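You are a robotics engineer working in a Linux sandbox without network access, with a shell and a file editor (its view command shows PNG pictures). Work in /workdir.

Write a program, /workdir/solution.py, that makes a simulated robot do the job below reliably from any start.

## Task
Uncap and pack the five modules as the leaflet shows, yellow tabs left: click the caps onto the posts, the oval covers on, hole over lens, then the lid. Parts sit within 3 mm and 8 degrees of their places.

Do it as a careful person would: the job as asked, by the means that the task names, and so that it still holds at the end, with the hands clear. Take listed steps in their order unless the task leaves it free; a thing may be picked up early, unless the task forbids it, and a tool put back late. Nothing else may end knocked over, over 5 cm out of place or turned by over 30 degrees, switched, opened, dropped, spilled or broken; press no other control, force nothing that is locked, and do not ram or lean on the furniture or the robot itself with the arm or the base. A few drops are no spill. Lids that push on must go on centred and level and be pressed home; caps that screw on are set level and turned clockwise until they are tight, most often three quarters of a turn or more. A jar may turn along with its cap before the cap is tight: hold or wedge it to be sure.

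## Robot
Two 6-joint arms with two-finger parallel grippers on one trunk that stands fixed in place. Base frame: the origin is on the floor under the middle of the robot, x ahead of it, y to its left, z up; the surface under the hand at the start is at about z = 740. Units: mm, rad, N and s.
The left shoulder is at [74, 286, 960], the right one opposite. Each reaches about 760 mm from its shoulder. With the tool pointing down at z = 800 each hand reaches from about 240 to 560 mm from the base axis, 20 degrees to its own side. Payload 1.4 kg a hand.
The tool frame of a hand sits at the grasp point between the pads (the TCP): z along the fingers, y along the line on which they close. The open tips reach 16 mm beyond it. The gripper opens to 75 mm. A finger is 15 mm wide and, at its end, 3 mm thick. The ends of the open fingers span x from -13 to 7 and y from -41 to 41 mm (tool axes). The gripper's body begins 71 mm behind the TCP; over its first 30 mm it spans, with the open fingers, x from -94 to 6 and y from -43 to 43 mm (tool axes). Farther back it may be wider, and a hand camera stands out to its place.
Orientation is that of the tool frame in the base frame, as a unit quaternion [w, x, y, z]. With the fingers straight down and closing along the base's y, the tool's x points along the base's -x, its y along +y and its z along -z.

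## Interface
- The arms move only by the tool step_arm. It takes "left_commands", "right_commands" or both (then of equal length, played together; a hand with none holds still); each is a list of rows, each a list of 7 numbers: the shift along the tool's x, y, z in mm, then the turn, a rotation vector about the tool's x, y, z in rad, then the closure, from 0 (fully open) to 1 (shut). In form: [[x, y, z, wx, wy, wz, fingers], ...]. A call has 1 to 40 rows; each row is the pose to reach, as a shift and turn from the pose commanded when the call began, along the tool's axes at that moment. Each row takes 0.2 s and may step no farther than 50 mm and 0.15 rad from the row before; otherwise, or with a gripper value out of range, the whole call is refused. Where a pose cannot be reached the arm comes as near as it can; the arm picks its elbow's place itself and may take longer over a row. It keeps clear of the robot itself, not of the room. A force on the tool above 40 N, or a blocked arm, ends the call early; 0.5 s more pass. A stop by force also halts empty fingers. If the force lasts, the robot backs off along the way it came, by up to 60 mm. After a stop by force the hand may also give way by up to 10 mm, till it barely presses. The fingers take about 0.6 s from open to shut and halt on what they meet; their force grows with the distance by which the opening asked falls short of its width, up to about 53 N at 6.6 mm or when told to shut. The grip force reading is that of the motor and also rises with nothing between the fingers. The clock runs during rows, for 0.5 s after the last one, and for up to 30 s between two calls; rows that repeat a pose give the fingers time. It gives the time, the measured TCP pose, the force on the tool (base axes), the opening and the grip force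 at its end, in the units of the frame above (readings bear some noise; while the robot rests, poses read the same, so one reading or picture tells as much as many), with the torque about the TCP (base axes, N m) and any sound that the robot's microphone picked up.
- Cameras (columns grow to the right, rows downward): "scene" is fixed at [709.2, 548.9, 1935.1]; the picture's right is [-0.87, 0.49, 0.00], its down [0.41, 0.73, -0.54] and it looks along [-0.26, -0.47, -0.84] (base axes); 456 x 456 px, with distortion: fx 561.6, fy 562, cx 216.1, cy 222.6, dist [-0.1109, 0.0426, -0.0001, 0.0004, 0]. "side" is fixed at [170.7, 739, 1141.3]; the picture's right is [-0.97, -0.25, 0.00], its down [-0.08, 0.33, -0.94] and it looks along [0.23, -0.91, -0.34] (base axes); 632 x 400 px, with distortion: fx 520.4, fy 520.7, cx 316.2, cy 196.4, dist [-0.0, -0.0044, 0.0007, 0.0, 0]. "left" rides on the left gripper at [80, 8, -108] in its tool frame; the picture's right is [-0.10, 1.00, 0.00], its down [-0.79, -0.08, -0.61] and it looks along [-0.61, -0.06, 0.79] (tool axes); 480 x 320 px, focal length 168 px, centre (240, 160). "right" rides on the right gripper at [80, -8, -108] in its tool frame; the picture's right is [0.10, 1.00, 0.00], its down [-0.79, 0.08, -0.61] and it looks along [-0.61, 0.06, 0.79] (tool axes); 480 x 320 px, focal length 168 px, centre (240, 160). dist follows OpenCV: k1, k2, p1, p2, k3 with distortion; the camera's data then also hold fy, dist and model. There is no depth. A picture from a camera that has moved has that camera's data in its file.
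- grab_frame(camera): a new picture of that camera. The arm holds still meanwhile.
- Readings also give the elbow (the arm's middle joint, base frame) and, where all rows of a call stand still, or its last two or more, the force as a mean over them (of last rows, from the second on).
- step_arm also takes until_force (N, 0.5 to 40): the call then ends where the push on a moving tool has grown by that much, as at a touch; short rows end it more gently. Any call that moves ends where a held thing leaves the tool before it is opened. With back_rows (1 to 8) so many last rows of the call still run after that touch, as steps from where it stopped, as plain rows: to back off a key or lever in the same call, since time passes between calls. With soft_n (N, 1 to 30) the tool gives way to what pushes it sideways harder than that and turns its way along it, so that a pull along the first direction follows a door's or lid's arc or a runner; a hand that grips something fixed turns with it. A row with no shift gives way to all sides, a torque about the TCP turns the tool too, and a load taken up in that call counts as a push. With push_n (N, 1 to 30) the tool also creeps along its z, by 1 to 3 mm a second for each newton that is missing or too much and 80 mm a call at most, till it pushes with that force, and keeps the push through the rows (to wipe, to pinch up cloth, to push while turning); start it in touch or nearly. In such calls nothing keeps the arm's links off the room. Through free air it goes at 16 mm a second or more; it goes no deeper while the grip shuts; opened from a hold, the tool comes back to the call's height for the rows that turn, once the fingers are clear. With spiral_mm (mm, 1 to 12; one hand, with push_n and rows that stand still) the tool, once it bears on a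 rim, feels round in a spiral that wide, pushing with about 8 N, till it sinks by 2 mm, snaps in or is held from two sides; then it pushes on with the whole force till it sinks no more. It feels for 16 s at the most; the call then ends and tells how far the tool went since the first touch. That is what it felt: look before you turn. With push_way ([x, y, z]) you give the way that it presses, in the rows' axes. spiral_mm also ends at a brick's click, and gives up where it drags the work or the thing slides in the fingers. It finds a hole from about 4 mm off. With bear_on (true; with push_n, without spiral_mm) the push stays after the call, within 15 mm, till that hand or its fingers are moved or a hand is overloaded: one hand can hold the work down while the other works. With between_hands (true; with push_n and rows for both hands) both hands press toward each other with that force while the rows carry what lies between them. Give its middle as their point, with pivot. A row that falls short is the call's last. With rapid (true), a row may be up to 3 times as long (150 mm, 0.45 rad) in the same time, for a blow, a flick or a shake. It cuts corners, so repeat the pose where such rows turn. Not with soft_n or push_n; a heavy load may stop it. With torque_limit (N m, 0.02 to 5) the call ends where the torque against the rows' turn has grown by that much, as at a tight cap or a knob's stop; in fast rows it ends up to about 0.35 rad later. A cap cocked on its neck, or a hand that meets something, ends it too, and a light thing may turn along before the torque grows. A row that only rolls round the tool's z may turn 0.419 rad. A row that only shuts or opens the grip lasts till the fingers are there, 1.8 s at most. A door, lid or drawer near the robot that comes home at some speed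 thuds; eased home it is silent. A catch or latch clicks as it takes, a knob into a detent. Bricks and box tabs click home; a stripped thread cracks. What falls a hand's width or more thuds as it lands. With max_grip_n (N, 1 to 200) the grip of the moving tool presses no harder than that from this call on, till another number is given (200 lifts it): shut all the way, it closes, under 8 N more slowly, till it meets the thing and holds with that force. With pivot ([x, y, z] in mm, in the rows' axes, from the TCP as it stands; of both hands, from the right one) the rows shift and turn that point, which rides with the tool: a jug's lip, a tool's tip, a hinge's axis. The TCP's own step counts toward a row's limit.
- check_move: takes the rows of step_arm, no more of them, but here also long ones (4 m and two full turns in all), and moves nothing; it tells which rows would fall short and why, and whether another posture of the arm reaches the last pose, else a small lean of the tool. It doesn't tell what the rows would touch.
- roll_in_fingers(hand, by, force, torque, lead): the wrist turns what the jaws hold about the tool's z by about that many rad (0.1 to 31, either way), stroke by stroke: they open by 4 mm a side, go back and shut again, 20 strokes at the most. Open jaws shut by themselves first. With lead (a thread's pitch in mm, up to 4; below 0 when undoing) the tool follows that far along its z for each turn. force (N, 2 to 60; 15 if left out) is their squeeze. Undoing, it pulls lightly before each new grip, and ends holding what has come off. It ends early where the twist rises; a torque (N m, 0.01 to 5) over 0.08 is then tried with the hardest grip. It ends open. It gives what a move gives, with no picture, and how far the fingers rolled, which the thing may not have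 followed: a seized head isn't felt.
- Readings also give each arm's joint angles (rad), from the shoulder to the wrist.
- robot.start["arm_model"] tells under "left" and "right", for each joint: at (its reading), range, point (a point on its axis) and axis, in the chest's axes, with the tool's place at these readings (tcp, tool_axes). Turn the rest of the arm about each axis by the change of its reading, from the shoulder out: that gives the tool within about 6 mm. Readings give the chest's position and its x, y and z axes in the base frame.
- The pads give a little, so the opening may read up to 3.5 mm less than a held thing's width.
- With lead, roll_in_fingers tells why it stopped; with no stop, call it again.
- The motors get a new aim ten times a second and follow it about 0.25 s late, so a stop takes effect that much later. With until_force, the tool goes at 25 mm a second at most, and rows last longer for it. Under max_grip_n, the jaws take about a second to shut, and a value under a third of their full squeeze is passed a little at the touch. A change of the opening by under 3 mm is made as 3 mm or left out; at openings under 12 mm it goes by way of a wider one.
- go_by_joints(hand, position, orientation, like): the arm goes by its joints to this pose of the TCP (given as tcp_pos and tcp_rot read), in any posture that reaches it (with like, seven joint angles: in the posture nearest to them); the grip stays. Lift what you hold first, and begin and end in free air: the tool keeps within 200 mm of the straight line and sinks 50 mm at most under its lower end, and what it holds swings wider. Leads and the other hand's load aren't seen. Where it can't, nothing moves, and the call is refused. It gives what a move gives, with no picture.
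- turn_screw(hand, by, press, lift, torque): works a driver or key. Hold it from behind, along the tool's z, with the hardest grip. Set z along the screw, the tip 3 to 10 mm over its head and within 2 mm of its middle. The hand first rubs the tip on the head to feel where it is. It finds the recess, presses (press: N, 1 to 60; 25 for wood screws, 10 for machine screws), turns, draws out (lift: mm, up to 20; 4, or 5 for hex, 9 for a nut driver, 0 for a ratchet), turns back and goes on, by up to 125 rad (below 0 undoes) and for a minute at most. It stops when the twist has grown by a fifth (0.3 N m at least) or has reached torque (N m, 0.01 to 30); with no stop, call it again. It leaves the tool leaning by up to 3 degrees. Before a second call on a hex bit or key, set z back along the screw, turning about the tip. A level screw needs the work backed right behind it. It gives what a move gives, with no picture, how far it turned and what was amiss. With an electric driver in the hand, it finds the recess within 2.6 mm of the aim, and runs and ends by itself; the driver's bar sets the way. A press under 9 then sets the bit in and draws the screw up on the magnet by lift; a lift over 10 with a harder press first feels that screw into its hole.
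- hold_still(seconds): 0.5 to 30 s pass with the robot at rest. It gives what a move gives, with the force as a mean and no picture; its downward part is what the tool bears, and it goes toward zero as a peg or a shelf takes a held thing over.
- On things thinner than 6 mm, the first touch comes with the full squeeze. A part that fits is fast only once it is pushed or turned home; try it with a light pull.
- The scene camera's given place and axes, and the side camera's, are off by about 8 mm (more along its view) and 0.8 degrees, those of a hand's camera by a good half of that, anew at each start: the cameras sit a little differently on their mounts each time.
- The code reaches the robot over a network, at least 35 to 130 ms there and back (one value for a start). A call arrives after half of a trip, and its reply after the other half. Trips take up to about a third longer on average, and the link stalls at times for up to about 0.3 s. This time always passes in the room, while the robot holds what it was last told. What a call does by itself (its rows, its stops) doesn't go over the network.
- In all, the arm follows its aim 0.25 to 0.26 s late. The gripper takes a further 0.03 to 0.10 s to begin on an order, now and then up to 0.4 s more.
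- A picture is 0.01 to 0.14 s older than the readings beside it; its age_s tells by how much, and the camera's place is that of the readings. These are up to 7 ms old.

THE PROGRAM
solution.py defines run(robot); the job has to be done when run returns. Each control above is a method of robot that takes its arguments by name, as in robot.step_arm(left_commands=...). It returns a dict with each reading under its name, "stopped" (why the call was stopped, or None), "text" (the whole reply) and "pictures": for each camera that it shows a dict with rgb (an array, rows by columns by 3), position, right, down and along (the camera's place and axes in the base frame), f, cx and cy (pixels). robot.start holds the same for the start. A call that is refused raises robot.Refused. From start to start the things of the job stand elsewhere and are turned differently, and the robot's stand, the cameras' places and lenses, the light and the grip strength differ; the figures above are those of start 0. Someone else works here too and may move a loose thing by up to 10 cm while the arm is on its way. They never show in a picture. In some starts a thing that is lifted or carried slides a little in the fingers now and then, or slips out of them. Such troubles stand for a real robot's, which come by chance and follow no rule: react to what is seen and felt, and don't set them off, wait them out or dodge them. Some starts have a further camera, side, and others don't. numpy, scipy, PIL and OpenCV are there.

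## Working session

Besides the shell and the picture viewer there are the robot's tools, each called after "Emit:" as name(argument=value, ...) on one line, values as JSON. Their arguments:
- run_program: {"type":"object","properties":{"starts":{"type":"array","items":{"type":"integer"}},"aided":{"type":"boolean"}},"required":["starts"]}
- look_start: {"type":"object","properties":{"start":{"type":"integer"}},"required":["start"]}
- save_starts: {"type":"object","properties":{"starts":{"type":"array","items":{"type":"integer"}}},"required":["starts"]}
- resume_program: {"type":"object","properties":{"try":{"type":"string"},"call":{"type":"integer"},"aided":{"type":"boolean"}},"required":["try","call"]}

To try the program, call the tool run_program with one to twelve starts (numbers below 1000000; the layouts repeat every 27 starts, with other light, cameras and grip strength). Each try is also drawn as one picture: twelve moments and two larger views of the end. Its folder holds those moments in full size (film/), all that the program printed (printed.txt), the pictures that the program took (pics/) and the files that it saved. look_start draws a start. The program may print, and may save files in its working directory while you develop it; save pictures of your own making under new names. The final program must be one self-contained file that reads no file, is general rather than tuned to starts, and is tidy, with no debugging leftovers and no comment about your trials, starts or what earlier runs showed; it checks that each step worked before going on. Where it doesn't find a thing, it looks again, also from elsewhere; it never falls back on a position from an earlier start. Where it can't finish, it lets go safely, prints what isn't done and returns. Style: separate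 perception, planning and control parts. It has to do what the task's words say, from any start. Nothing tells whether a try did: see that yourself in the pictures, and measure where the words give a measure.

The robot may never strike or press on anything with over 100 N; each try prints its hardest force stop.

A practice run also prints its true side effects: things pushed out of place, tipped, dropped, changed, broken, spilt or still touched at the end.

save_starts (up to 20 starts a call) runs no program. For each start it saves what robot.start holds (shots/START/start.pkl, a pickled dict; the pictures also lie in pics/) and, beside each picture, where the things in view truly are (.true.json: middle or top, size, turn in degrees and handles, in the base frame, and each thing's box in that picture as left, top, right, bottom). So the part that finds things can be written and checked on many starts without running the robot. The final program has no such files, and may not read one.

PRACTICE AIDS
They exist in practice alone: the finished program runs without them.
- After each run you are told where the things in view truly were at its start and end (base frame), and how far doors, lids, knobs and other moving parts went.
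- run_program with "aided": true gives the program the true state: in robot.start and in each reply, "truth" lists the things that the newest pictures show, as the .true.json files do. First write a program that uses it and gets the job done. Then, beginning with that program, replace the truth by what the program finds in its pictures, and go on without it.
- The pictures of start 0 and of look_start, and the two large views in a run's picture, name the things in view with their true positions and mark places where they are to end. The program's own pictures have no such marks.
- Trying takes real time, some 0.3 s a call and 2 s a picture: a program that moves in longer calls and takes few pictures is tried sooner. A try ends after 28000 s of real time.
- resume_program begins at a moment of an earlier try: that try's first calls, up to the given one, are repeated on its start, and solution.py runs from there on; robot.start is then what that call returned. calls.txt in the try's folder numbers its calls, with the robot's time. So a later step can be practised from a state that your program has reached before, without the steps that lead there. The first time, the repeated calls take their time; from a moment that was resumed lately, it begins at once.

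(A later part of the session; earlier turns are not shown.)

```bash
cd /workdir && cat src/e_plan.py
```

```text
# ======================================================================================
# Planning: grasps, places and ways
# ======================================================================================

SAFE_Z = TABLE_Z + 50.0         # only the leaflet and the robot reach higher than this
ROBOT_FRONT = 163.0
ROBOT_BODY = [Block(pose([0, 0, 780]), ROBOT_FRONT, 700, 75)] + [Block(pose([60, y, 850]), 70, 70, 210, 70) for y in (-300, 300)]
TABLE = Block(pose([0, 0, TABLE_Z - 200]), 2000, 2000, 200)
FINGER_SECTIONS = [(16, -7, 2.0), (10, -12, 3.4), (2, -18, 4.6), (-8, -26, 6.2), (-18, -35, 9), (-30, -45, 14),
                   (-45, -58, 20), (-66, -94, 23)]       # z, x of the slanted edge, thickness
FINGER_POINTS = np.array([(x, side * y, z, side) for z, edge, thickness in FINGER_SECTIONS for side in (-1, 1)
                          for x in np.linspace(edge, 6.6, 3) for y in (0, thickness)])
BODY_POINTS = np.vstack([grid([-94, -44, 6], [-45, 0, 45], [-75, -110]), grid([-85, -5], [-40, 40], [-160, -210]),
                         [(x, y, z) for x, z in ((71, -115), (89, -101), (85, -132), (102, -119)) for y in (-22, 22)]])
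HAND_POINTS = np.vstack([FINGER_POINTS, np.column_stack([BODY_POINTS, np.zeros(len(BODY_POINTS))])])
TIP_CORNER = np.array([7.0, 0.0, 16.0])
FLIP = pose(axes=rotation([np.pi, 0, 0]))


class Trouble(Exception):
    """A step did not go as planned."""


class Lost(Trouble):
    """A thing is no longer where it was thought to be."""

    def __init__(self, thing, how):
        super().__init__(f"the {thing.kind.name} {how}")
        self.thing = thing


MISHAPS = (Trouble, ArithmeticError, IndexError, ValueError, np.linalg.LinAlgError)


def hand_points(tools, width):
    local = HAND_POINTS[:, :3] + np.multiply.outer(np.asarray(width, float) / 2, HAND_POINTS[:, 3])[..., None] * [0, 1, 0]
    return local @ np.swapaxes(tools[..., :3, :3], -1, -2) + tools[..., None, :3, 3]


def hand_blocks(arm):
    """The hand, and the wrist behind it, as obstacles for the other arm."""
    return [Block(arm.tool @ pose([-12, 0, -20]), 19, arm.width / 2 + 8, 36),
            Block(arm.tool @ pose([-44, 0, -250]), 52, 55, 230), Block(arm.tool @ pose([55, 0, -136]), 50, 22, 36)]


def top_grasp(yaw, lean, low, along=0.0):
    """The tool's pose in the frame of a thing that it takes from above, tips down to the height low."""
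    axes = tool_axes(yaw, lean)
    behind = 7.0 * (1 - lean / (45 * DEG))
    low += 14.0 * np.sin(max(-lean, 0))
    return pose(np.array([along - behind * np.cos(yaw), -behind * np.sin(yaw), low]) - axes @ TIP_CORNER, axes)


def under_grasp(yaw, lean, height):
    """The tool's pose in the frame of a thing that it takes from below, the middle of its tips at this height."""
    return pose([0, 0, height]) @ FLIP @ pose(axes=tool_axes(yaw, lean)) @ pose([0, 0, -14])


def hook(kind, holds):
    """The tilt with which a load enters its seat: a cover leads with the end that is away from the camera."""
    angle = 9 * DEG * (kind is COVER) * np.sign(holds[..., 1, 0])
    return pose(axes=rotation(np.multiply.outer(angle, [1.0, 0, 0])))


class Grasps:
    """Ways to hold a thing: the tool's poses in its frame before and after closing, the openings and costs."""

    def __init__(self, kind, grips, gaps, costs, holds=None):
        self.kind, self.grips, self.gaps, self.costs = kind, grips, gaps, costs
        on_ends = np.abs(kind.askew(grips)) > 60 * DEG
        self.holds = np.where(on_ends[..., None, None], grips, kind.squared(grips)) if holds is None else holds
        self.openings, self.widths = kind.width(grips) + 2 * gaps, kind.width(self.holds)

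    def __getitem__(self, index):
        return Grasps(self.kind, self.grips[index], self.gaps[index], self.costs[index], self.holds[index])

    def fit_to_seat(self, mount):
        """Whether the thing is held square and deep enough, and a lid so that the camera sees both its ends."""
        kind, holds = self.kind, self.holds
        fit = (np.abs(kind.askew(self.grips)) < 6.5 * DEG) & (apply(holds, [TIP_CORNER])[:, 0, 2] < kind.height - 4.5)
        if kind.oval:
            fit &= self.widths < 2 * kind.waist[0] + 0.55
        if kind is LID:
            ends = apply(inverse(holds @ mount), grid([-92, 92], [0], [kind.height]))
            fit &= (ends[..., 1] > -0.85 * ends[..., 2]).all(1) & (np.abs(holds[:, 0, 3]) < 45)
        return fit

    @classmethod
    @functools.cache
    def of(cls, kind, tight=False):
        """Grasps from above. The tight ones open less, take a cover by its upper edge, or tilt away to the side."""
        leans = np.arange(-22.5 * DEG if kind.long else 0, kind.steepest, 7.5 * DEG)
        yaws, offsets = ([0, np.pi], span(75, 15)) if kind.long else (np.arange(24) * 15 * DEG, [0])
        gaps = [6.0, 3.5] if not tight else [5.0] if kind is LID else [3.0, 1.5]
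        raises = [0, 3.5] if tight and kind is COVER else [0]
        sways = np.array([-11, -6, 6, 11]) * DEG if tight and kind is LID else [0]
        yaw, lean, along, gap, up, sway = grid(yaws, leans, offsets, gaps, raises, sways).T
        grips = np.array([top_grasp(*values) for values in zip(yaw, lean, 0 * up, along)])
        grips = pose(np.outer(kind.low + up + 25 * np.abs(sway), UP), rotation(np.outer(sway, [1, 0, 0]))) @ grips
        askew = np.abs(kind.askew(grips)) / (45 * DEG)
        costs = (1.5 * (lean / (45 * DEG)) ** 2 + 0.3 * (lean < 0) + (along / 50) ** 2 + np.minimum(2.5 * askew ** 2, 2.0)
                 + 0.2 * (6 - gap) + 0.3 * up + 200 * sway ** 2)
        return cls(kind, grips, gap, costs)[(askew < 1.01) | (askew > 1.99)]

    @classmethod
    def held(cls, arm):
        grips = inverse(arm.load_pose)[None]
        held = cls(arm.load.kind, grips, np.array([3.5]), np.zeros(1), grips)
        held.widths = np.array([arm.width])
        return held

    @classmethod
    def on_top(cls, kind):
        """Poses in which the shut finger tips stand on the middle of the thing's top."""
        yaw, lean = grid(np.arange(24) * 15 * DEG, np.array([0, -10, 10, 20, 30]) * DEG).T
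        axes = np.array([tool_axes(*values) for values in zip(yaw, lean)])
        tips = np.column_stack([7 * np.sign(lean), 0 * lean, 16 + 0 * lean])
        grips = pose(kind.height * UP - (axes @ tips[..., None])[..., 0], axes)
        return cls(kind, grips, -kind.width(grips) / 2, 3 * np.abs(lean))

    @classmethod
    def facing(cls, kind, held):
        """Grasps from the far side of a thing that is held with this grip, the fingers crossed."""
        closing = np.arctan2(held[1, 1], held[0, 1])
        if held[2, 2] < 0:
            grips = [under_grasp(turn - closing, lean, 5.0) for turn, lean in grid([0, np.pi], [-30 * DEG, -20 * DEG])]
        else:
            grips = [top_grasp(turn + closing, lean, kind.low + 2) for turn, lean in grid([0, np.pi], [0, 15 * DEG])]
        return cls(kind, np.array(grips), np.full(4, 10.0), np.zeros(4))


class Carry:
    """A plan to carry a thing: the arm, its grasp, and the pose in which the thing is set down."""

    def __init__(self, cost=np.inf, arm=None, grasp=None, goal=None, final=False):
        self.cost, self.arm, self.grasp, self.goal, self.final = cost, arm, grasp, goal, final


def equal_poses(kind, frame):
    """The poses in which a thing is as good as in this one."""
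    return frame @ pose(axes=rotation(np.arange(0, TURN - 0.01, kind.period or 15 * DEG)[:, None] * UP))


class Planner:
    def __init__(self, scene, arms):
        self.scene, self.arms = scene, arms

    def other(self, arm):
        return self.arms[arm is self.arms[0]]

    # ---- costs

    @staticmethod
    def strain(arm, tools):
        """Zero for a pose that is easy to reach, infinite for one that is not within reach."""
        q, short = arm.rough_joints(tools)
        margin = arm.chain.margin(q)
        return np.where((short > 0) | (margin < 0.08), np.inf, 4 * np.maximum(0.4 - margin, 0) + 7 * np.maximum(0.8 - q[..., 2], 0))

    @staticmethod
    def gaps(tools, width, blocks):
        """For each block and each pose, the distance between the hand and that block."""
        points = hand_points(tools, width)
        gaps = np.full((len(blocks), len(tools)), 99.0)
        for k, block in enumerate(blocks):
            near = block.distance(tools[:, :3, 3]) < 250
            gaps[k, near] = block.distance(points[near]).min(-1)
        return gaps

    def crowding(self, tools, width, thing, floor):
        """The cost of the hand's nearness to anything but the thing and the floor that it stands on."""
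        higher = [block for block in self.scene.floors() if TABLE_Z + 2 * block.half[2] > floor + 3]
        gaps = self.gaps(tools, width, self.scene.blocks([thing]) + higher)
        body = apply(tools, BODY_POINTS)
        headroom = np.min([block.distance(body).min(-1) for block in self.scene.blocks([thing]) + [TABLE]], axis=0)
        cost = (np.maximum(1 - gaps / 5, 0) ** 2).sum(0) * 2.5 + np.maximum(1 - headroom / 20, 0) ** 2 * 3
        return np.where((gaps.min(0) < -2) | (headroom < 4), np.inf, cost)

    def cramped(self, arm, tools, width=40.0):
        """The cost of the hand's nearness to the robot's body, which the robot judges by its own readings."""
        true, read = (self.gaps(frames, width, ROBOT_BODY).min(0) for frames in (tools, arm.chain.forward(arm.rough_joints(tools)[0])))
        return np.where((true < 10) | (read < 14), np.inf, np.maximum(28 - read, 0) / 3)

    def take_costs(self, arm, thing, grasps):
        tools = thing.level @ grasps.grips
        costs = grasps.costs + np.maximum(self.strain(arm, tools), self.strain(arm, raised(tools, 45)))
        fair = np.isfinite(costs)
        costs[fair] += self.crowding(tools[fair], grasps.openings[fair], thing, thing.place[2])
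        fair = np.isfinite(costs)
        costs[fair] += np.max([self.cramped(arm, raised(tools[fair], height), grasps.openings[fair]) for height in (0, 25)], axis=0)
        return costs

    def put_costs(self, arm, thing, grasps, goals):
        """For each grasp, the cost of setting the thing down in the best of the goals, and that goal."""
        tools = goals @ grasps.holds[:, None]
        entering = raised(goals @ (hook(thing.kind, grasps.holds) @ grasps.holds)[:, None], 10)
        costs = np.max([self.strain(arm, frames) for frames in (tools, entering, raised(tools, 45))], axis=0)
        beyond = costs > np.sort(costs, axis=1)[:, [min(len(goals) - 1, 7)]]
        fair = np.isfinite(costs) & ~beyond
        widths = np.broadcast_to(grasps.widths[:, None] + 7, costs.shape)
        costs[fair] += self.crowding(tools[fair], widths[fair], thing, goals[0, 2, 3])
        costs[fair] += self.cramped(arm, tools[fair])
        costs[beyond | ~grasps.fit_to_seat(arm.mount)[:, None]] = np.inf
        return costs.min(1), goals[costs.argmin(1)]

    # ---- carrying

    def free_spots(self, thing):
        """Poses on the table or in a tray with room all round."""
        half_x, half_y, _ = thing.kind.size
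        yaws = np.arange(0, thing.kind.period or 0.01, 15 * DEG) if thing.kind.long else [0]
        spots = step_pose(grid(np.arange(275, 540, 20.0), span(400, 20), [TABLE_Z + 9], [0], [0], yaws))
        outline = apply(spots, stack(rounded_box(half_x, half_y, 0, 8.0), [(0, 0)])[0])
        room = np.min([block.distance(outline * [1, 1, 0] + [0, 0, z]).min(-1) for z in (TABLE_Z + 3, TABLE_Z + 10)
                       for block in self.scene.blocks([thing]) + self.scene.floors()[-1:]], axis=0)
        spots = spots[(room > 16) & (outline[..., 0].min(-1) > 235)]
        spots[:, 2, 3] = [self.scene.floor_at(place) for place in spots[:, :3, 3]]
        return spots, 0.5 * np.maximum(1 - room[(room > 16) & (outline[..., 0].min(-1) > 235)] / 32, 0)

    def takings(self, thing):
        """The arms that can take the thing, or the one that has it, with their grasps and costs."""
        for arm in self.arms:
            if arm.load is thing:
                return [(arm, Grasps.held(arm), np.zeros(1))]
        options = []
        for grasps in (Grasps.of(thing.kind), Grasps.of(thing.kind, tight=True)):
            for arm in (arm for arm in self.arms if arm.load is None):
                costs = self.take_costs(arm, thing, grasps)
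                if np.isfinite(costs).any():
                    options.append((arm, grasps[np.isfinite(costs)], costs[np.isfinite(costs)]))
            if any(costs.min() < 3 for _, _, costs in options):
                break
        return options

    def lift(self, thing):
        """The easiest way to pick the thing up."""
        return min((Carry(costs.min(), arm, grasps[costs.argmin()]) for arm, grasps, costs in self.takings(thing)),
                   key=lambda plan: plan.cost, default=Carry())

    def direct(self, thing, seat, takings):
        best = Carry()
        for arm, grasps, costs in takings:
            more, goals = self.put_costs(arm, thing, grasps, equal_poses(thing.kind, seat))
            k = (costs + more).argmin()
            if costs[k] + more[k] < best.cost:
                best = Carry(costs[k] + more[k], arm, grasps[k], goals[k], True)
        return best

    def relay(self, thing, seat, takings):
        """Set the thing down on a free spot, from where it is easy to bring to its seat."""
        spots, narrow = self.free_spots(thing)
        chosen = np.argsort(narrow + np.linalg.norm(spots[:, :3, 3] - seat[:3, 3], axis=1) / 400)[:60]
        turns = np.array([0, np.pi]) if thing.kind.long else np.arange(0, TURN, 20 * DEG)
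        frames = (spots[chosen, None] @ pose(axes=rotation(turns[:, None] * UP))).reshape(-1, 4, 4)
        grasps, onward = Grasps.of(thing.kind), np.full(len(frames), 12.0)
        grasps = grasps[grasps.gaps > 5]
        for arm in self.arms:
            costs = grasps.costs + self.put_costs(arm, thing, grasps, equal_poses(thing.kind, seat))[0]
            good = np.argsort(costs)[:24]
            onward = np.minimum(onward, (costs[good] + self.strain(arm, frames[:, None] @ grasps.grips[good])).min(1))
        onward += np.repeat(narrow[chosen] + np.arange(len(chosen)) / 200, len(turns))
        best = Carry()
        for arm, grasps, costs in takings:
            good = np.argsort(costs)[:24]
            total = onward[:, None] + costs[good] + self.strain(arm, frames[:, None] @ grasps.holds[good])
            spot, k = np.unravel_index(np.argsort(total, axis=None)[:200], total.shape)
            tools = frames[spot] @ grasps.holds[good[k]]
            total = total[spot, k] + self.crowding(tools, grasps.widths[good[k]] + 7, thing, TABLE_Z) + self.cramped(arm, tools)
            n = total.argmin()
            if total[n] < best.cost:
                best = Carry(total[n], arm, grasps[good[k[n]]], frames[spot[n]])
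        return best

    def carry(self, thing, seat):
        """The next leg of the thing's way to its seat."""
        takings = self.takings(thing)
        plan = self.direct(thing, seat, takings)
        if plan.cost > 4.0:
            detour = self.relay(thing, seat, takings)
            plan = detour if detour.cost + 2.5 < plan.cost else plan
        return plan

    def parking(self, arm):
        """The nearest free spot on which the arm can set its load down."""
        thing, grasps = arm.load, Grasps.held(arm)
        spots, narrow = self.free_spots(thing)
        turns = np.array([0, np.pi]) if thing.kind.long else np.arange(0, TURN, 20 * DEG)
        frames = (spots[:, None] @ pose(axes=rotation(turns[:, None] * UP))).reshape(-1, 4, 4)
        tools = frames @ grasps.holds[0]
        costs = np.repeat(narrow, len(turns)) + self.strain(arm, tools) + np.linalg.norm((tools - arm.tool)[:, :3] @ [50, 0, 0, 1], axis=1) / 200
        good = np.argsort(costs)[:100]
        costs = costs[good] + self.crowding(tools[good], grasps.widths[0] + 7, thing, TABLE_Z) + self.cramped(arm, tools[good])
        if not np.isfinite(costs).any():
            raise Trouble(f"there is no room to set the {thing.kind.name} down")
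        return frames[good[costs.argmin()]]

    def touch_spot(self, arm, goal):
        """A bare place on or before the plate, where the load can be stood for a moment, or None."""
        places = apply(self.scene.plate, grid([-37.0, -135.0], span(100, 11.25), [0]))
        frames = pose([[*place[:2], self.scene.floor_at(place)] for place in places], goal[:3, :3])
        tools, blocks = frames @ inverse(arm.load_pose), self.scene.blocks([arm.load])
        outline = apply(frames, stack(rounded_box(*arm.load.kind.size, 4.0), [(0, 2)])[0])
        room = np.min([block.distance(outline).min(-1) for block in blocks + self.scene.floors()[:-1]], axis=0)
        costs = self.strain(arm, tools) + self.crowding(tools, arm.width, arm.load, TABLE_Z + PLATE_TOP)
        costs += np.maximum(1 - room / 8, 0) + np.linalg.norm((frames - goal)[:, :3, 3], axis=1) / 100
        costs += np.where(room < 2.5, np.inf, self.cramped(arm, tools))
        return frames[costs.argmin()] if costs.min() < 6 else None

    def over_tray(self, arm):
        """Up to three different tool poses that hold the lid before the red of a tray, the best first."""
        steps = step_pose(grid(span(80, 20), span(80, 20), [38], [0], [0], np.arange(0, TURN, 15 * DEG)))
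        costs, tools = [np.zeros(0)], [np.zeros((0, 4, 4))]
        for frame, half in self.scene.trays:
            tools.append(frame @ steps @ inverse(arm.load_pose))
            eye, corners = (tools[-1] @ arm.mount)[:, None, :3, 3], apply(frame @ steps, grid([-92, 92], [-25, 25], [19]))
            behind = eye + (corners - eye) * (eye[..., 2:] - TABLE_Z - TRAY_FLOOR) / (eye - corners)[..., 2:]
            outside = np.maximum(Block(frame, *half, 80).distance(behind + 32 * UP) + 32, 0)
            costs.append((outside * (100 / np.linalg.norm(corners - eye, axis=2)) ** 3).sum(1) / 10)
        costs, tools, chosen = np.concatenate(costs), np.concatenate(tools), []
        costs += self.strain(arm, tools) + self.cramped(arm, tools) + np.linalg.norm(tools[:, :3, 0] - arm.tool[:3, 0], axis=1) / 4
        costs[self.gaps(tools, arm.width, self.scene.blocks([arm.load])).min(0) < 10] = np.inf
        while len(chosen) < 3 and np.isfinite(costs).any():
            chosen.append(tools[costs.argmin()])
            costs[np.linalg.norm((tools - chosen[-1])[:, :3, 0], axis=1) < 0.4] = np.inf
        return chosen

    def press(self, thing):
        """The best way to set the finger tips on the thing's top."""
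        grasps = Grasps.on_top(thing.kind)
        options = [(arm, self.take_costs(arm, thing, grasps)) for arm in self.arms if arm.load is None]
        return min((Carry(costs.min(), arm, grasps[costs.argmin()]) for arm, costs in options if np.isfinite(costs).any()),
                   key=lambda plan: plan.cost, default=Carry())

    def meeting(self, holder, takes):
        """Where in the air the other hand can best take the holder's load: its pose and which grip."""
        taker, upright = self.other(holder), inverse(holder.load_pose)[2, 2] < 0
        toward = holder.chain.mirror * (1 if upright else -1)
        x, bearing, tilt, spin = grid([340, 380], span(40 * DEG, 10 * DEG), np.arange(55, 100, 7.5) * DEG,
                                      np.arange(0, TURN, 10 * DEG)).T
        axes = rotation(np.outer(bearing, UP)) @ rotation(np.outer(-toward * tilt, [1, 0, 0])) @ rotation(np.outer(spin, UP))
        frames = pose(np.column_stack([x, 0 * x, 870 + 0 * x]), axes)
        held = self.strain(holder, frames @ inverse(holder.load_pose))
        frames, held = frames[np.isfinite(held)], held[np.isfinite(held)]
        back = pose([0, 0, -60 if upright else 60])
        total = held[:, None] + takes.costs + np.maximum(self.strain(taker, frames[:, None] @ takes.grips),
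                                                         self.strain(taker, frames[:, None] @ back @ takes.grips))
        place, k = np.unravel_index(np.argsort(total, axis=None)[:200], total.shape)
        total, blocks = total[place, k], self.scene.blocks([holder.load]) + [TABLE] + ROBOT_BODY
        for tools in (frames[place] @ inverse(holder.load_pose), frames[place] @ takes.grips[k], frames[place] @ back @ takes.grips[k]):
            total += 4 * np.maximum(1 - self.gaps(tools, 45.0, blocks).min(0) / 30, 0) ** 2
        if not len(total) or total.min() > 8:
            raise Trouble("the hands find no place to meet")
        return frames[place[total.argmin()]], takes[k[total.argmin()]]

    def square_grip(self, arm, kind, place, grip):
        """The grip, turned about the thing's axis so that the pads meet its flat sides well enough."""
        turns = span(180 * DEG, 5 * DEG)
        grips = pose(axes=rotation(turns[:, None] * UP)) @ grip
        tools = np.array([place @ grips, place @ pose(60 * UP) @ grips])
        costs = self.strain(arm, tools).max(0) + 0.5 * np.abs(turns) + (kind.askew(grips) / (25 * DEG)) ** 2
        blocks = self.scene.blocks(self.scene.things) + self.scene.floors() + [TABLE] + ROBOT_BODY
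        return grips[(costs + 4 * np.maximum(1 - self.gaps(tools[0], 40.0, blocks).min(0) / 30, 0) ** 2).argmin()]

    # ---- looking

    def view(self, arm, target, distance, turn=0.0, lean=0.0, off=16 * DEG):
        """A tool pose from which the camera sees the target, as near to the wishes as may be, or None."""
        turns, leans = grid(span(90 * DEG, 15 * DEG), np.arange(-20, 51, 5) * DEG).T
        bearing = np.arctan2(*(target - arm.chain.base)[1::-1])
        tilt = rotation(np.outer(leans, [np.sin(bearing), -np.cos(bearing), 0]))
        axes = tilt @ rotation(np.outer(bearing + turns, UP)) @ FINGERS_DOWN
        tools = pose(target - distance * axes @ [-np.sin(off), 0, np.cos(off)] - axes @ arm.mount[:3, 3], axes)
        costs = self.strain(arm, tools) + self.cramped(arm, tools) + np.abs(turns - turn) + 2 * np.abs(leans - lean)
        blocks = self.scene.blocks([arm.load]) + ROBOT_BODY + hand_blocks(self.other(arm))
        costs[(self.gaps(tools, arm.width, blocks).min(0) < 20) | (hand_points(tools, arm.width)[..., 2].min(-1) < SAFE_Z - 10)] = np.inf
        return tools[costs.argmin()] if np.isfinite(costs.min()) else None

    def square_on(self, arm, target):
        """The turn of a view that looks straight across the plate."""
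        return yaw_of(self.scene.plate) - np.arctan2(*(target - arm.chain.base)[1::-1])

    def side_views(self, arm, tool, behind=False):
        """Poses above and beside a grasp, or rather behind it, the best first, for a close look at its place."""
        tools = raised(tool, 60) @ pose([[0, 35, 0], [0, -35, 0], [-45, 0, 0], [0, 0, 0]])
        gaps = self.gaps(tools, arm.width if behind else 60.0, self.scene.blocks(self.scene.things) + ROBOT_BODY).min(0)
        costs = np.minimum(self.strain(arm, tools) + self.cramped(arm, tools), 50) + np.maximum(15 - gaps, 0)
        order = np.argsort(costs + [0, 0, -3 if behind else 1.5, 2])
        return tools[order[:max(np.count_nonzero(costs < 12), 1)]]

    # ---- ways

    def lowest(self, arm, tools):
        points = hand_points(tools, arm.width)[..., 2].min(-1)
        return points if arm.load is None else np.minimum(points, apply(tools @ arm.load_pose, arm.load.kind.shape.corners)[..., 2].min(-1) - 8)

    def aloft(self, arm, tools):
        return shifted(tools, np.maximum(SAFE_Z - self.lowest(arm, tools), 0)[..., None] * UP)

    def clearance(self, arm, tools, blocks):
        """The least distance, in these poses, between the hand and the blocks, and between its load and the robot."""
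        gaps = [self.gaps(tools, arm.width, blocks).min()]
        if arm.load:
            gaps += [block.distance(apply(tools @ arm.load_pose, arm.load.kind.shape.corners)).min() for block in ROBOT_BODY]
        return min(gaps)

    def route(self, arm, goal):
        """Postures that take the hand up, across and down to the goal, clear of everything."""
        here, there = self.aloft(arm, arm.tool), self.aloft(arm, goal)
        first, last = arm.joints_for(here)[0], arm.joints_for(there)[0]
        blocks = self.scene.blocks(self.scene.things) + ROBOT_BODY + hand_blocks(self.other(arm))
        enough = min(15.0, self.clearance(arm, np.array([here, there]), blocks) - 1)
        detours = [[]] + [[arm.joints_for(arm.station(bearing, radius, height))[0] * [1, 1, 1, 1, 1, 0] + share * np.eye(6)[5]
                           for bearing, share in stops]
                          for radius, height in ((330, 860), (280, 950))
                          for stops in ([((first[0] + last[0]) / 2, (first[5] + last[5]) / 2)], [(first[0], first[5])],
                                        [(last[0], last[5])], [(first[0], first[5]), (last[0], last[5])])]
        best, widest = None, -np.inf
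        for stops in detours:
            knots = [first, *stops, last]
            path = np.vstack([np.linspace(a, b, int(np.abs(b - a).max() / 0.09) + 2)[1:] for a, b in zip(knots[:-1], knots[1:])])
            tools = arm.tool_at(path, 0.0)
            sagging = self.lowest(arm, tools) < SAFE_Z - 1
            tools = self.aloft(arm, tools)
            path[sagging] = arm.joints_for(tools[sagging])[0] if sagging.any() else path[sagging]
            gap = min(self.clearance(arm, tools, blocks), self.gaps(arm.chain.forward(path), arm.width, ROBOT_BODY).min())
            if gap > widest:
                best, widest = path, gap
            if gap >= enough:
                break
        if widest < min(enough, 0):
            raise Trouble(f"the {arm.side} hand finds no free way")
        ends = [arm.joints_for(between(a, b, np.linspace(0, 1, int(abs(b[2, 3] - a[2, 3]) / 20) + 2)[1:]))[0]
                for a, b in ((arm.tool, here), (there, goal))]
        return np.vstack([ends[0], best, ends[1]])
```

```bash
cd /workdir && cat src/f_arm.py src/z_dev.py
```

```text
# ======================================================================================
# Control: the arms, their calibration and their friction
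# ======================================================================================

class Calibration:
    """A Kalman filter for the plate's pose and for what parts an arm's readings from the truth."""

    OFFSET, SAG, PLAY, FLANGE, DRIFT, BASE = (slice(6 * k, 6 * k + 6) for k in range(6))
    MEAN = 1e-3 * np.array([[0, 0, 0, 0, 0, 0], [0, 7, 3, 25, 45, 0], [3.2, 1.6, 0.4, 1.4, 1.7, 1.4],
                            [0, 0, 500, 0, -2, -1], [0, 0, 0, 0, 0, 0], [0, 0, 0, 0, -14, 0]]).ravel()
    SPREAD = 1e-3 * np.array([[12, 20, 20, 70, 60, 60], [0.1, 4, 3, 8, 14, 0.1], [0.6, 0.5, 0.3, 0.3, 0.4, 0.3],
                              [500, 400, 600, 3, 3, 3], [0.8, 0.8, 1.0, 1.7, 1.7, 1.2], [4e3, 4e3, 3e3, 2, 3, 0.1]]).ravel()
    OUTLIER = 14.0

    def __init__(self):
        self.start_over(np.eye(4))

    def part(self, side):
        first = 3 + len(self.MEAN) * (side == "right")
        return slice(first, first + len(self.MEAN))

    def plate(self, state=None):
        state = self.state if state is None else state
        zero = np.zeros(state.shape[:-1])
        return pose(np.stack([state[..., 0], state[..., 1], zero + TABLE_Z], -1),
                    rotation(np.stack([zero, zero, state[..., 2]], -1)))

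    def start_over(self, plate):
        self.state = np.r_[plate[:2, 3], yaw_of(plate), self.MEAN, self.MEAN]
        self.covariance = np.diag(np.r_[30, 30, 0.03, self.SPREAD, self.SPREAD] ** 2)

    def fix_plate(self):
        """Take the plate's pose as exact from now on."""
        self.covariance = self.covariance - self.covariance[:, :3] @ np.linalg.solve(self.covariance[:3, :3], self.covariance[:3])
        self.covariance[:3], self.covariance[:, :3] = 0.0, 0.0

    def forget_drift(self, side, distance):
        """What was learnt of one spot fades as the hand leaves it."""
        keep = np.exp(-distance / 120.0)
        index = np.arange(len(self.state))[self.part(side)][self.DRIFT]
        self.state[index] *= keep
        self.covariance[index] *= keep
        self.covariance[:, index] *= keep
        self.covariance[index, index] += (1 - keep ** 2) * self.SPREAD[self.DRIFT] ** 2

    def update(self, predict, seen, information):
        """Take in a relative pose that was seen; predict gives that pose for an array of states."""
        noise = np.linalg.inv(information + np.diag([1e-4] * 3 + [1.0] * 3))
        noise += np.diag([0.08, 0.08, 0.08, 4e-4, 4e-4, 4e-4]) ** 2
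        steps = np.sqrt(np.abs(np.diag(self.covariance))) * 1e-2 + 1e-7
        state = self.state
        for _ in range(3):
            errors = pose_step(inverse(seen) @ predict(np.vstack([state, state + np.diag(steps)])))
            jacobian = ((errors[1:] - errors[0]) / steps[:, None]).T
            surprise = errors[0] + jacobian @ (self.state - state)
            doubt = np.linalg.inv(jacobian @ self.covariance @ jacobian.T + noise)
            gain = self.covariance @ jacobian.T @ doubt
            state = self.state - gain @ surprise
        distance = np.sqrt(surprise @ doubt @ surprise)
        if distance < self.OUTLIER:
            self.state = state
            self.covariance = self.covariance - gain @ jacobian @ self.covariance
            self.covariance = (self.covariance + self.covariance.T) / 2
        return distance


class Link:
    """The calls to the robot, with the newest readings."""

    def __init__(self, robot):
        self.robot, self.reading, self.arms = robot, robot.start, []
        self.clicks = 0

    def call(self, name, **arguments):
        try:
            reply = getattr(self.robot, name)(**arguments)
        except self.robot.Refused as refusal:
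            raise Trouble(f"the robot refused {name}: {refusal}") from None
        self.clicks += any(sound in str(reply.get("heard")) for sound in ("snap", "click", "pop"))
        if "left_tcp_pos" in reply:
            self.reading = reply
            for arm in self.arms:
                arm.read(reply)
        return reply

    def picture(self, camera):
        return self.call("grab_frame", camera=camera)["pictures"][camera]


class Arm:
    """One arm, moved by true poses of its tool: it makes up for friction, play and offsets."""

    OPEN = 75.0
    MIDDLE = np.array([0.0, 0.45, 1.6, 1.09, np.pi / 2, 0.0])
    STIFFNESS = np.array([80e3, 80e3, 80e3, 10e3, 10e3, 10e3])      # N mm per rad
    LAG = {1: np.array([7, 23, 13, 22, 17, 10]) * 1e-3, -1: np.array([7, 28, 18, 22, 17, 14]) * 1e-3}   # by sense of turning
    BLOCKED = 0.135                                                 # the lead at which the robot takes a joint to be blocked
    SCATTER = np.array([1.5, 2, 2, 5, 4, 4]) * 1e-3                 # by how much a joint misses its mark

    def __init__(self, link, side, calibration):
        self.link, self.side, self.calibration = link, side, calibration
        self.chain = Chain(link.reading, side)
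        self.q, self.slack = self.chain.home.copy(), np.zeros(6)
        self.lag = dict(self.LAG)
        self.closure, self.mount = 0.0, None
        self.load, self.load_pose = None, None
        self.read(link.reading)
        self.aim_q = self.q.copy()
        link.arms.append(self)

    # ---- where the arm is

    def read(self, reply):
        w, x, y, z = reply[self.side + "_tcp_rot"]
        self.read_pose = pose(reply[self.side + "_tcp_pos"], Rotation.from_quat([x, y, z, w]).as_matrix())
        q = np.array(reply[self.side + "_joint angles"])[Chain.JOINTS]
        tool, jacobian = self.chain.jacobian(q)
        shift = jacobian[:3]
        q = q + shift.T @ np.linalg.solve(shift @ shift.T + 4e4 * np.eye(3), self.read_pose[:3, 3] - tool[:3, 3])
        self.take_up_slack(q)
        self.width = reply[self.side + "_gripper_width"]
        self.force = np.array(reply[self.side + "_force"])

    def take_up_slack(self, q):
        play = np.maximum(self.parameters()[Calibration.PLAY], 2e-4)
        self.slack = np.clip(self.slack + (q - self.q) / play, -1, 1)
        self.q = q

    def parameters(self, state=None):
        return (self.calibration.state if state is None else state)[..., self.calibration.part(self.side)]

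    def burden(self, q):
        """The lever of the hand's weight about each joint, in units of 300 mm."""
        tool, points, axes = self.chain.frames(q)
        return -np.cross(axes, apply(tool, np.array([[-44.0, 0.0, -130.0]])) - points)[..., 2] / 300

    def joint_error(self, q, slack, parameters):
        return (parameters[..., Calibration.OFFSET] + parameters[..., Calibration.DRIFT]
                + parameters[..., Calibration.SAG] * self.burden(q) - parameters[..., Calibration.PLAY] * slack)

    def tool_at(self, q, slack, state=None):
        parameters = self.parameters(state)
        tool = self.chain.forward(q + self.joint_error(q, slack, parameters))
        return self.footing(parameters) @ tool @ step_pose(parameters[..., Calibration.FLANGE])

    def footing(self, parameters):
        """How the arm's foot has to stand, given that the TCP reads nearly true in the middle posture."""
        true = self.chain.forward(self.MIDDLE + self.joint_error(self.MIDDLE, 0.0, parameters))
        return pose(self.chain.forward(self.MIDDLE)[:3, 3]) @ step_pose(parameters[..., Calibration.BASE]) @ pose(-true[..., :3, 3])

    @property
    def tool(self):
        return self.tool_at(self.q, self.slack)

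    @property
    def from_below(self):
        return self.load is not None and self.load_pose[2, 2] > 0 and self.load.kind is MODULE

    def joints_for(self, goal):
        """The readings at which the tool truly is at the goal, without play, and the miss."""
        parameters = self.parameters()
        goal = inverse(self.footing(parameters)) @ goal @ inverse(step_pose(parameters[Calibration.FLANGE]))
        q, miss = self.chain.solve(goal)
        return q - self.joint_error(q, 0.0, parameters), miss

    def rough_joints(self, goals):
        parameters = self.parameters()
        q, short = self.chain.posture(inverse(self.footing(parameters)) @ goals)
        return q - parameters[Calibration.OFFSET], short

    def station(self, first_joint, radius, height):
        """A tool pose with the fingers down, straight ahead of the first joint at this angle."""
        bearing = -self.chain.mirror * first_joint
        return pose([*(self.chain.base[:2] + radius * np.array([np.cos(bearing), np.sin(bearing)])), height], tool_axes(bearing))

    def force_lead(self, force, point):
        """How far the joints' commands have to be ahead to push with this force at this point."""
        tool, points, axes = self.chain.frames(self.q)
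        return np.cross(axes, apply(tool @ inverse(self.tool), point) - points) @ force / self.STIFFNESS

    def hulls(self):
        """Convex bodies that hold the whole arm."""
        hand = gripper_hulls(self.width) + [box_corners((-90, -45, -215), (5, 45, -100)), box_corners((0, -22, -134), (104, 22, -102))]
        joints, cube = self.chain.frames(self.q)[1], box_corners((-45,) * 3, (45,) * 3)
        return [apply(self.tool, hull) for hull in hand] + [np.vstack([a + cube, b + cube]) for a, b in zip(joints[:4], joints[1:5])]

    def look(self):
        shot = Shot(self.link.picture(self.side), self.tool @ self.mount)
        return shot.masked([apply(self.tool, hull) for hull in gripper_hulls(self.width)])

    def learn_from_plate(self, shot, fit):
        def predict(states):
            return inverse(self.tool_at(self.q, self.slack, states) @ self.mount) @ self.calibration.plate(states)

        distance = self.calibration.update(predict, inverse(shot.camera) @ fit.pose, fit.information)
        shot.camera = self.tool @ self.mount
        return distance

    # ---- moving

    def rows(self, aims):
        steps = pose_step(inverse(self.chain.forward(self.aim_q)) @ self.chain.forward(aims))
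        return [[*map(float, step), float(self.closure)] for step in steps]

    def send(self, aims, **options):
        """Command these joint angles, a row each."""
        aims = np.clip(np.atleast_2d(aims), self.chain.low + 0.002, self.chain.high - 0.002)
        before = self.tool
        for first in range(0, len(aims), 16):
            part = aims[first:first + 16] if len(aims) - first > 22 else aims[first:]
            reply = self.link.call("step_arm", **{self.side + "_commands": self.rows(part)}, **options)
            self.aim_q = part[-1]
            if "out of reach" in reply["text"]:
                reply = {**reply, "stopped": reply["stopped"] or "out of reach"}
            for arm in self.link.arms if reply["stopped"] else ():
                arm.regain_command()
            if reply["stopped"] or len(part) != 16:
                break
        if np.abs(self.aim_q - self.q)[:3].max() > 0.11 and np.linalg.norm(self.force) < 9:     # the robot aims elsewhere
            self.regain_command()
        self.calibration.forget_drift(self.side, np.linalg.norm((self.tool - before)[:3] @ [100, 0, 0, 1]))
        return reply

    def regain_command(self):
        """After a stop it is unknown what either arm's joints are told: give them a whole pose, here or near by."""
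        self.aim_q = self.q.copy()
        for shift in ([0, 0, 0], [10, 0, 10], [25, 0, 25], [50, 0, 50]):
            frame = shifted(self.chain.forward(self.q), shift)
            x, y, z, w = Rotation.from_matrix(frame[:3, :3]).as_quat()
            with contextlib.suppress(Trouble):
                self.link.call("go_by_joints", hand=self.side, position=frame[:3, 3].tolist(), orientation=[w, x, y, z])
                self.aim_q = self.chain.solve(frame)[0]
                break

    def friction(self, q):
        """Each joint's friction as a share of its usual one: that of the shoulder grows with its burden."""
        return np.where(np.arange(6) == 1, np.clip(0.12 + 0.77 * self.burden(q), 0.5, 1.4), 1.0)

    def lead(self, q, direction, ahead):
        """How far the command has to be ahead of each joint to move it, or may stay ahead without moving it."""
        forth, back = self.friction(q) * [self.lag[1], -self.lag[-1]]
        return np.select([direction > 0, direction < 0], [forth, back], np.clip(ahead, 0.7 * back, 0.7 * forth))

    def follow(self, path, rest=2, **options):
        """Move through postures given without play, leading each joint by its friction."""
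        play = self.parameters()[Calibration.PLAY]
        here, ahead, slack, aims = self.q - play * self.slack, self.aim_q - self.q, self.slack, []
        for q in path:
            moving = np.abs(q - here) > 0.0012
            direction = np.sign(q - here) * moving
            here, slack = np.where(moving, q, here), np.where(moving, direction, slack)
            ahead = self.lead(q, direction, ahead)
            aims.append(here + play * slack + ahead)
        reply = self.send(self.spaced(aims + aims[-1:] * rest), **options)
        self.slack = np.where(np.abs(path - path[-1]).max(0) > 0.02, slack, self.slack)
        return reply

    def spaced(self, aims):
        """The same way with rows added where a step would be too long."""
        result, last = [], self.aim_q
        for aim in aims:
            step = pose_step(inverse(self.chain.forward(last)) @ self.chain.forward(aim))
            count = int(max(np.linalg.norm(step[:3]) / 44, np.linalg.norm(step[3:]) / 0.135, np.abs(aim - last).max() / 0.135)) + 1
            result += [last + (aim - last) * (k + 1) / count for k in range(count)]
            last = aim
        return np.array(result)

    def move(self, goal, speed=150.0, rest=2, **options):
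        """Take the tool along a straight line, easing in at the end."""
        step = pose_step(inverse(self.tool) @ goal)
        seconds = max(np.linalg.norm(step[:3]) / speed, np.linalg.norm(step[3:]) / 0.5)
        count = int(np.ceil(1.3 * seconds / 0.2))
        share = 1 - (1 - np.arange(1, count + 1) / count) ** 1.4
        frames = between(self.tool, goal, share)
        return self.follow(self.joints_for(frames)[0], rest, **options)

    def settle(self, goal, tolerance=0.7, tries=8, weight=(1, 1, 0.7, 20, 20, 15)):
        """Nudge the joints until the tool is at the goal; true if it was there already."""
        subsets, weight = grid(*[[0, 1]] * 6), np.array(weight)
        for attempt in range(tries):
            tool = self.tool
            error = weight * np.r_[goal[:3, 3] - tool[:3, 3], rotation_vector(goal[:3, :3] @ tool[:3, :3].T)]
            if np.linalg.norm(error) < tolerance * (1.25 if attempt == 0 else 1):
                return attempt == 0
            columns = (weight[:, None] * self.chain.jacobian(self.q)[1]) * subsets[:, None, :]
            rows = np.swapaxes(columns, 1, 2)
            changes = np.linalg.solve(rows @ columns + 25.0 * np.eye(6), (rows @ error)[..., None])
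            left = ((columns @ changes)[..., 0] - error) ** 2
            jitter = (columns * self.SCATTER * 0.6) ** 2
            cost = left.sum(1) + jitter.sum((1, 2))
            change = changes[1 + cost[1:].argmin(), :, 0]
            self.nudge(change)
        return False

    def nudge(self, change, learn=True):
        direction = np.sign(change)
        play = self.parameters()[Calibration.PLAY]
        before, ahead = self.q, self.aim_q - self.q
        travel = change + play * (direction - self.slack) * (direction != 0)
        lead = self.lead(before, direction, ahead)
        lead = lead * np.where(direction != 0, np.clip(ahead / np.where(lead, lead, 1), 1, 1.4), 1)
        self.send(self.spaced([before + travel + lead] * 2))
        moved = learn & ((self.q - before) * direction > 0.001)
        for sense in (1, -1):
            felt = np.clip(sense * (self.aim_q - self.q) / self.friction(self.q), 0.5 * self.LAG[sense], 1.5 * self.LAG[sense])
            self.lag[sense] = self.lag[sense] + 0.3 * (moved & (direction == sense)) * (felt - self.lag[sense])

    def sweep(self, point):
        """How a point that rides with the tool moves with each of the first three joints."""
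        _, points, axes = self.chain.frames(self.q)
        return np.cross(axes, apply(self.chain.forward(self.q), point) - points)[:3].T

    def downward(self, point):
        """The way that this point of the tool goes for each millimetre that the second joint lowers it."""
        way = self.sweep(point)[:, 1]
        return way / -way[2]

    def aim_dip(self, point, mouth, gap, leeway, tries=6):
        """Nudge the arm until a dip takes this point of the tool through the mouth; true if it was so already."""
        for attempt in range(tries):
            sweep, down = self.sweep(point), self.downward(point)
            away = mouth[:3, 3] - apply(self.tool, point)
            miss = np.linalg.norm((away + away[2] * down) @ mouth[:3, :2] / leeway)
            if miss < (1.4 if attempt == 0 else 1) and abs(away[2] + gap) < 2.2:
                return attempt == 0
            change = np.linalg.solve(sweep, away - gap * down)
            worth = np.abs(change) * np.linalg.norm(sweep, axis=0) > [0.6 * min(leeway), 1.8, 0.6 * min(leeway)]
            self.nudge(np.r_[change * worth, 0, 0, 0])
        return False

    def dip(self, point, height):
        """Lower a point of the tool to this height by the second joint alone: the others' friction cannot lead it astray."""
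        self.nudge(np.eye(6)[1] * (height - apply(self.tool, point)[2]) / self.sweep(point)[2, 1], learn=False)

    def set_width(self, width, **options):
        self.closure = float(np.clip(1 - width / self.OPEN, 0, 1))
        return self.send([self.aim_q] * 2, **options)


import pickle, time
np.set_printoptions(precision=2, suppress=True, linewidth=170)
import collections as _c
LOG = _c.deque(maxlen=1); _log = open('log.pks', 'wb'); _fits = open('fits.pks', 'wb')
def _packed(e):
    r = e['reply']
    if not r.get('pictures'): return e
    return {**e, 'reply': {**r, 'pictures': {k: {**p, 'rgb': cv2.imencode('.png', p['rgb'], [cv2.IMWRITE_PNG_COMPRESSION, 1])[1].tobytes()} for k, p in r['pictures'].items()}}}
_out = open('dev.txt', 'w')
def dbg(*a): print(*a, file=_out, flush=True)
_call = Link.call
def _logged(self, name, **k):
    r = _call(self, name, **k); _logged.n += 1
    LOG.append(dict(n=_logged.n, name=name, args=k, reply=r, arms={a.side: dict(tool=a.tool, mount=a.mount, q=a.q.copy(), aim=a.aim_q.copy(), width=a.width) for a in self.arms}, plate=self.arms[0].calibration.plate() if self.arms else None))
    pickle.dump(_packed(LOG[-1]), _log)
    extra = [l for l in r['text'].split('\n') if not l.startswith(('left_', 'right_', 'chest', 'time_s', 'taken', 'left joints', 'right joints', 'truth'))]
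    if extra or r['stopped']: dbg('   #', _logged.n, name, r['stopped'], extra)
    return r
_logged.n = 0
Link.call = _logged
_TRUE = {'blister': 'blister strip', 'cap': 'round transport', 'capped module': 'sample', 'module': 'sample', 'cover': 'oval', 'overturned cover': 'oval', 'lid': 'blister lid'}
def show(hands, label, thing, arm=None):
    T = [t for t in LOG[-1]['reply'].get('truth', []) if t['name'].startswith(_TRUE.get(thing.kind.name, '?'))]
    if arm: hands.carry_along()
    text = ''
    if T:
        mid = apply(thing.pose, [0, 0, {'blister': 6, 'lid': 9.75, 'cap': 5.4, 'cover': 5.15, 'overturned cover': 5.15}.get(thing.kind.name, 10)])
        t = min(T, key=lambda t: np.linalg.norm(mid - t['centre']))
        text = 'err %s yaw %.1f' % ((mid - t['centre']).round(1), wrap(yaw_of(thing.pose) - t.get('yaw', 0) * DEG, thing.kind.period or 1e-9) / DEG)
    dbg('   ', _logged.n, label, thing.kind.name, thing.place.round(1), 'yaw %.0f' % (yaw_of(thing.pose) / DEG), text, 'front %.2f' % thing.front if thing.kind in (MODULE, COVER) else '')
def _kind(name): return next(v for v in globals().values() if isinstance(v, Kind) and v.name == name)
Kind.__reduce__ = lambda self: (_kind, (self.name,))
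def checkpoint(job, **v):
    link = job.link; robot, link.robot = link.robot, None
    pickle.dump((job, v), open('ck%d.pkl' % _logged.n, 'wb')); link.robot = robot; dbg('checkpoint', _logged.n, 'cpu %.0f' % time.process_time())
def restore(robot, run, n):
    import glob
    job, v = pickle.load(open(glob.glob(f'/workdir/runs/{run}*/ck{n}.pkl')[0], 'rb'))
    job.link.robot = robot; _logged.n = n
    return job
import sys as _sys, types as _types
_m = _types.ModuleType('sol'); _sys.modules['sol'] = _m
for _k, _v in list(globals().items()):
    if isinstance(_v, type) and _v.__module__ == __name__: _v.__module__ = 'sol'; setattr(_m, _k, _v)
_kind.__module__ = 'sol'; _m._kind = _kind
_fit = fit_shape
def fit_shape(shot, shape, start, spread, expected=None, *a, **k):
    f = _fit(shot, shape, start, spread, expected, *a, **k)
    if _sys._getframe(1).f_code.co_name not in ('identify', 'find_mount'):
        pickle.dump(dict(n=_logged.n, camera=shot.camera, hidden=np.packbits(shot.hidden), shape=shape, start=start, spread=spread, expected=expected, pose=f.pose, share=f.share, matched=f.matched, by=_sys._getframe(1).f_code.co_name), _fits)
    return f
def save_log():
    _log.flush(); _fits.flush()
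def load_ck(robot, run, n):
    job, v = pickle.load(open(f'/workdir/runs/{run}/ck{n}.pkl', 'rb'))
    job.link.robot = robot; _logged.n = n
    return job, v
def pair(near):
    T = LOG[-1]['reply'].get('truth', [])
    c, m = (min((t for t in T if t['name'].startswith(name)), key=lambda t: np.linalg.norm(t['centre'] - near), default=None) for name in ('oval', 'sample'))
    return '?' if not c or not m else 'true %s yaw %d %d tilt %s %s mod %s' % (np.subtract(c['centre'], m['centre']).astype(int), c['yaw'], m['yaw'], c['tilt'], m['tilt'], np.array(m['centre'], int))
```

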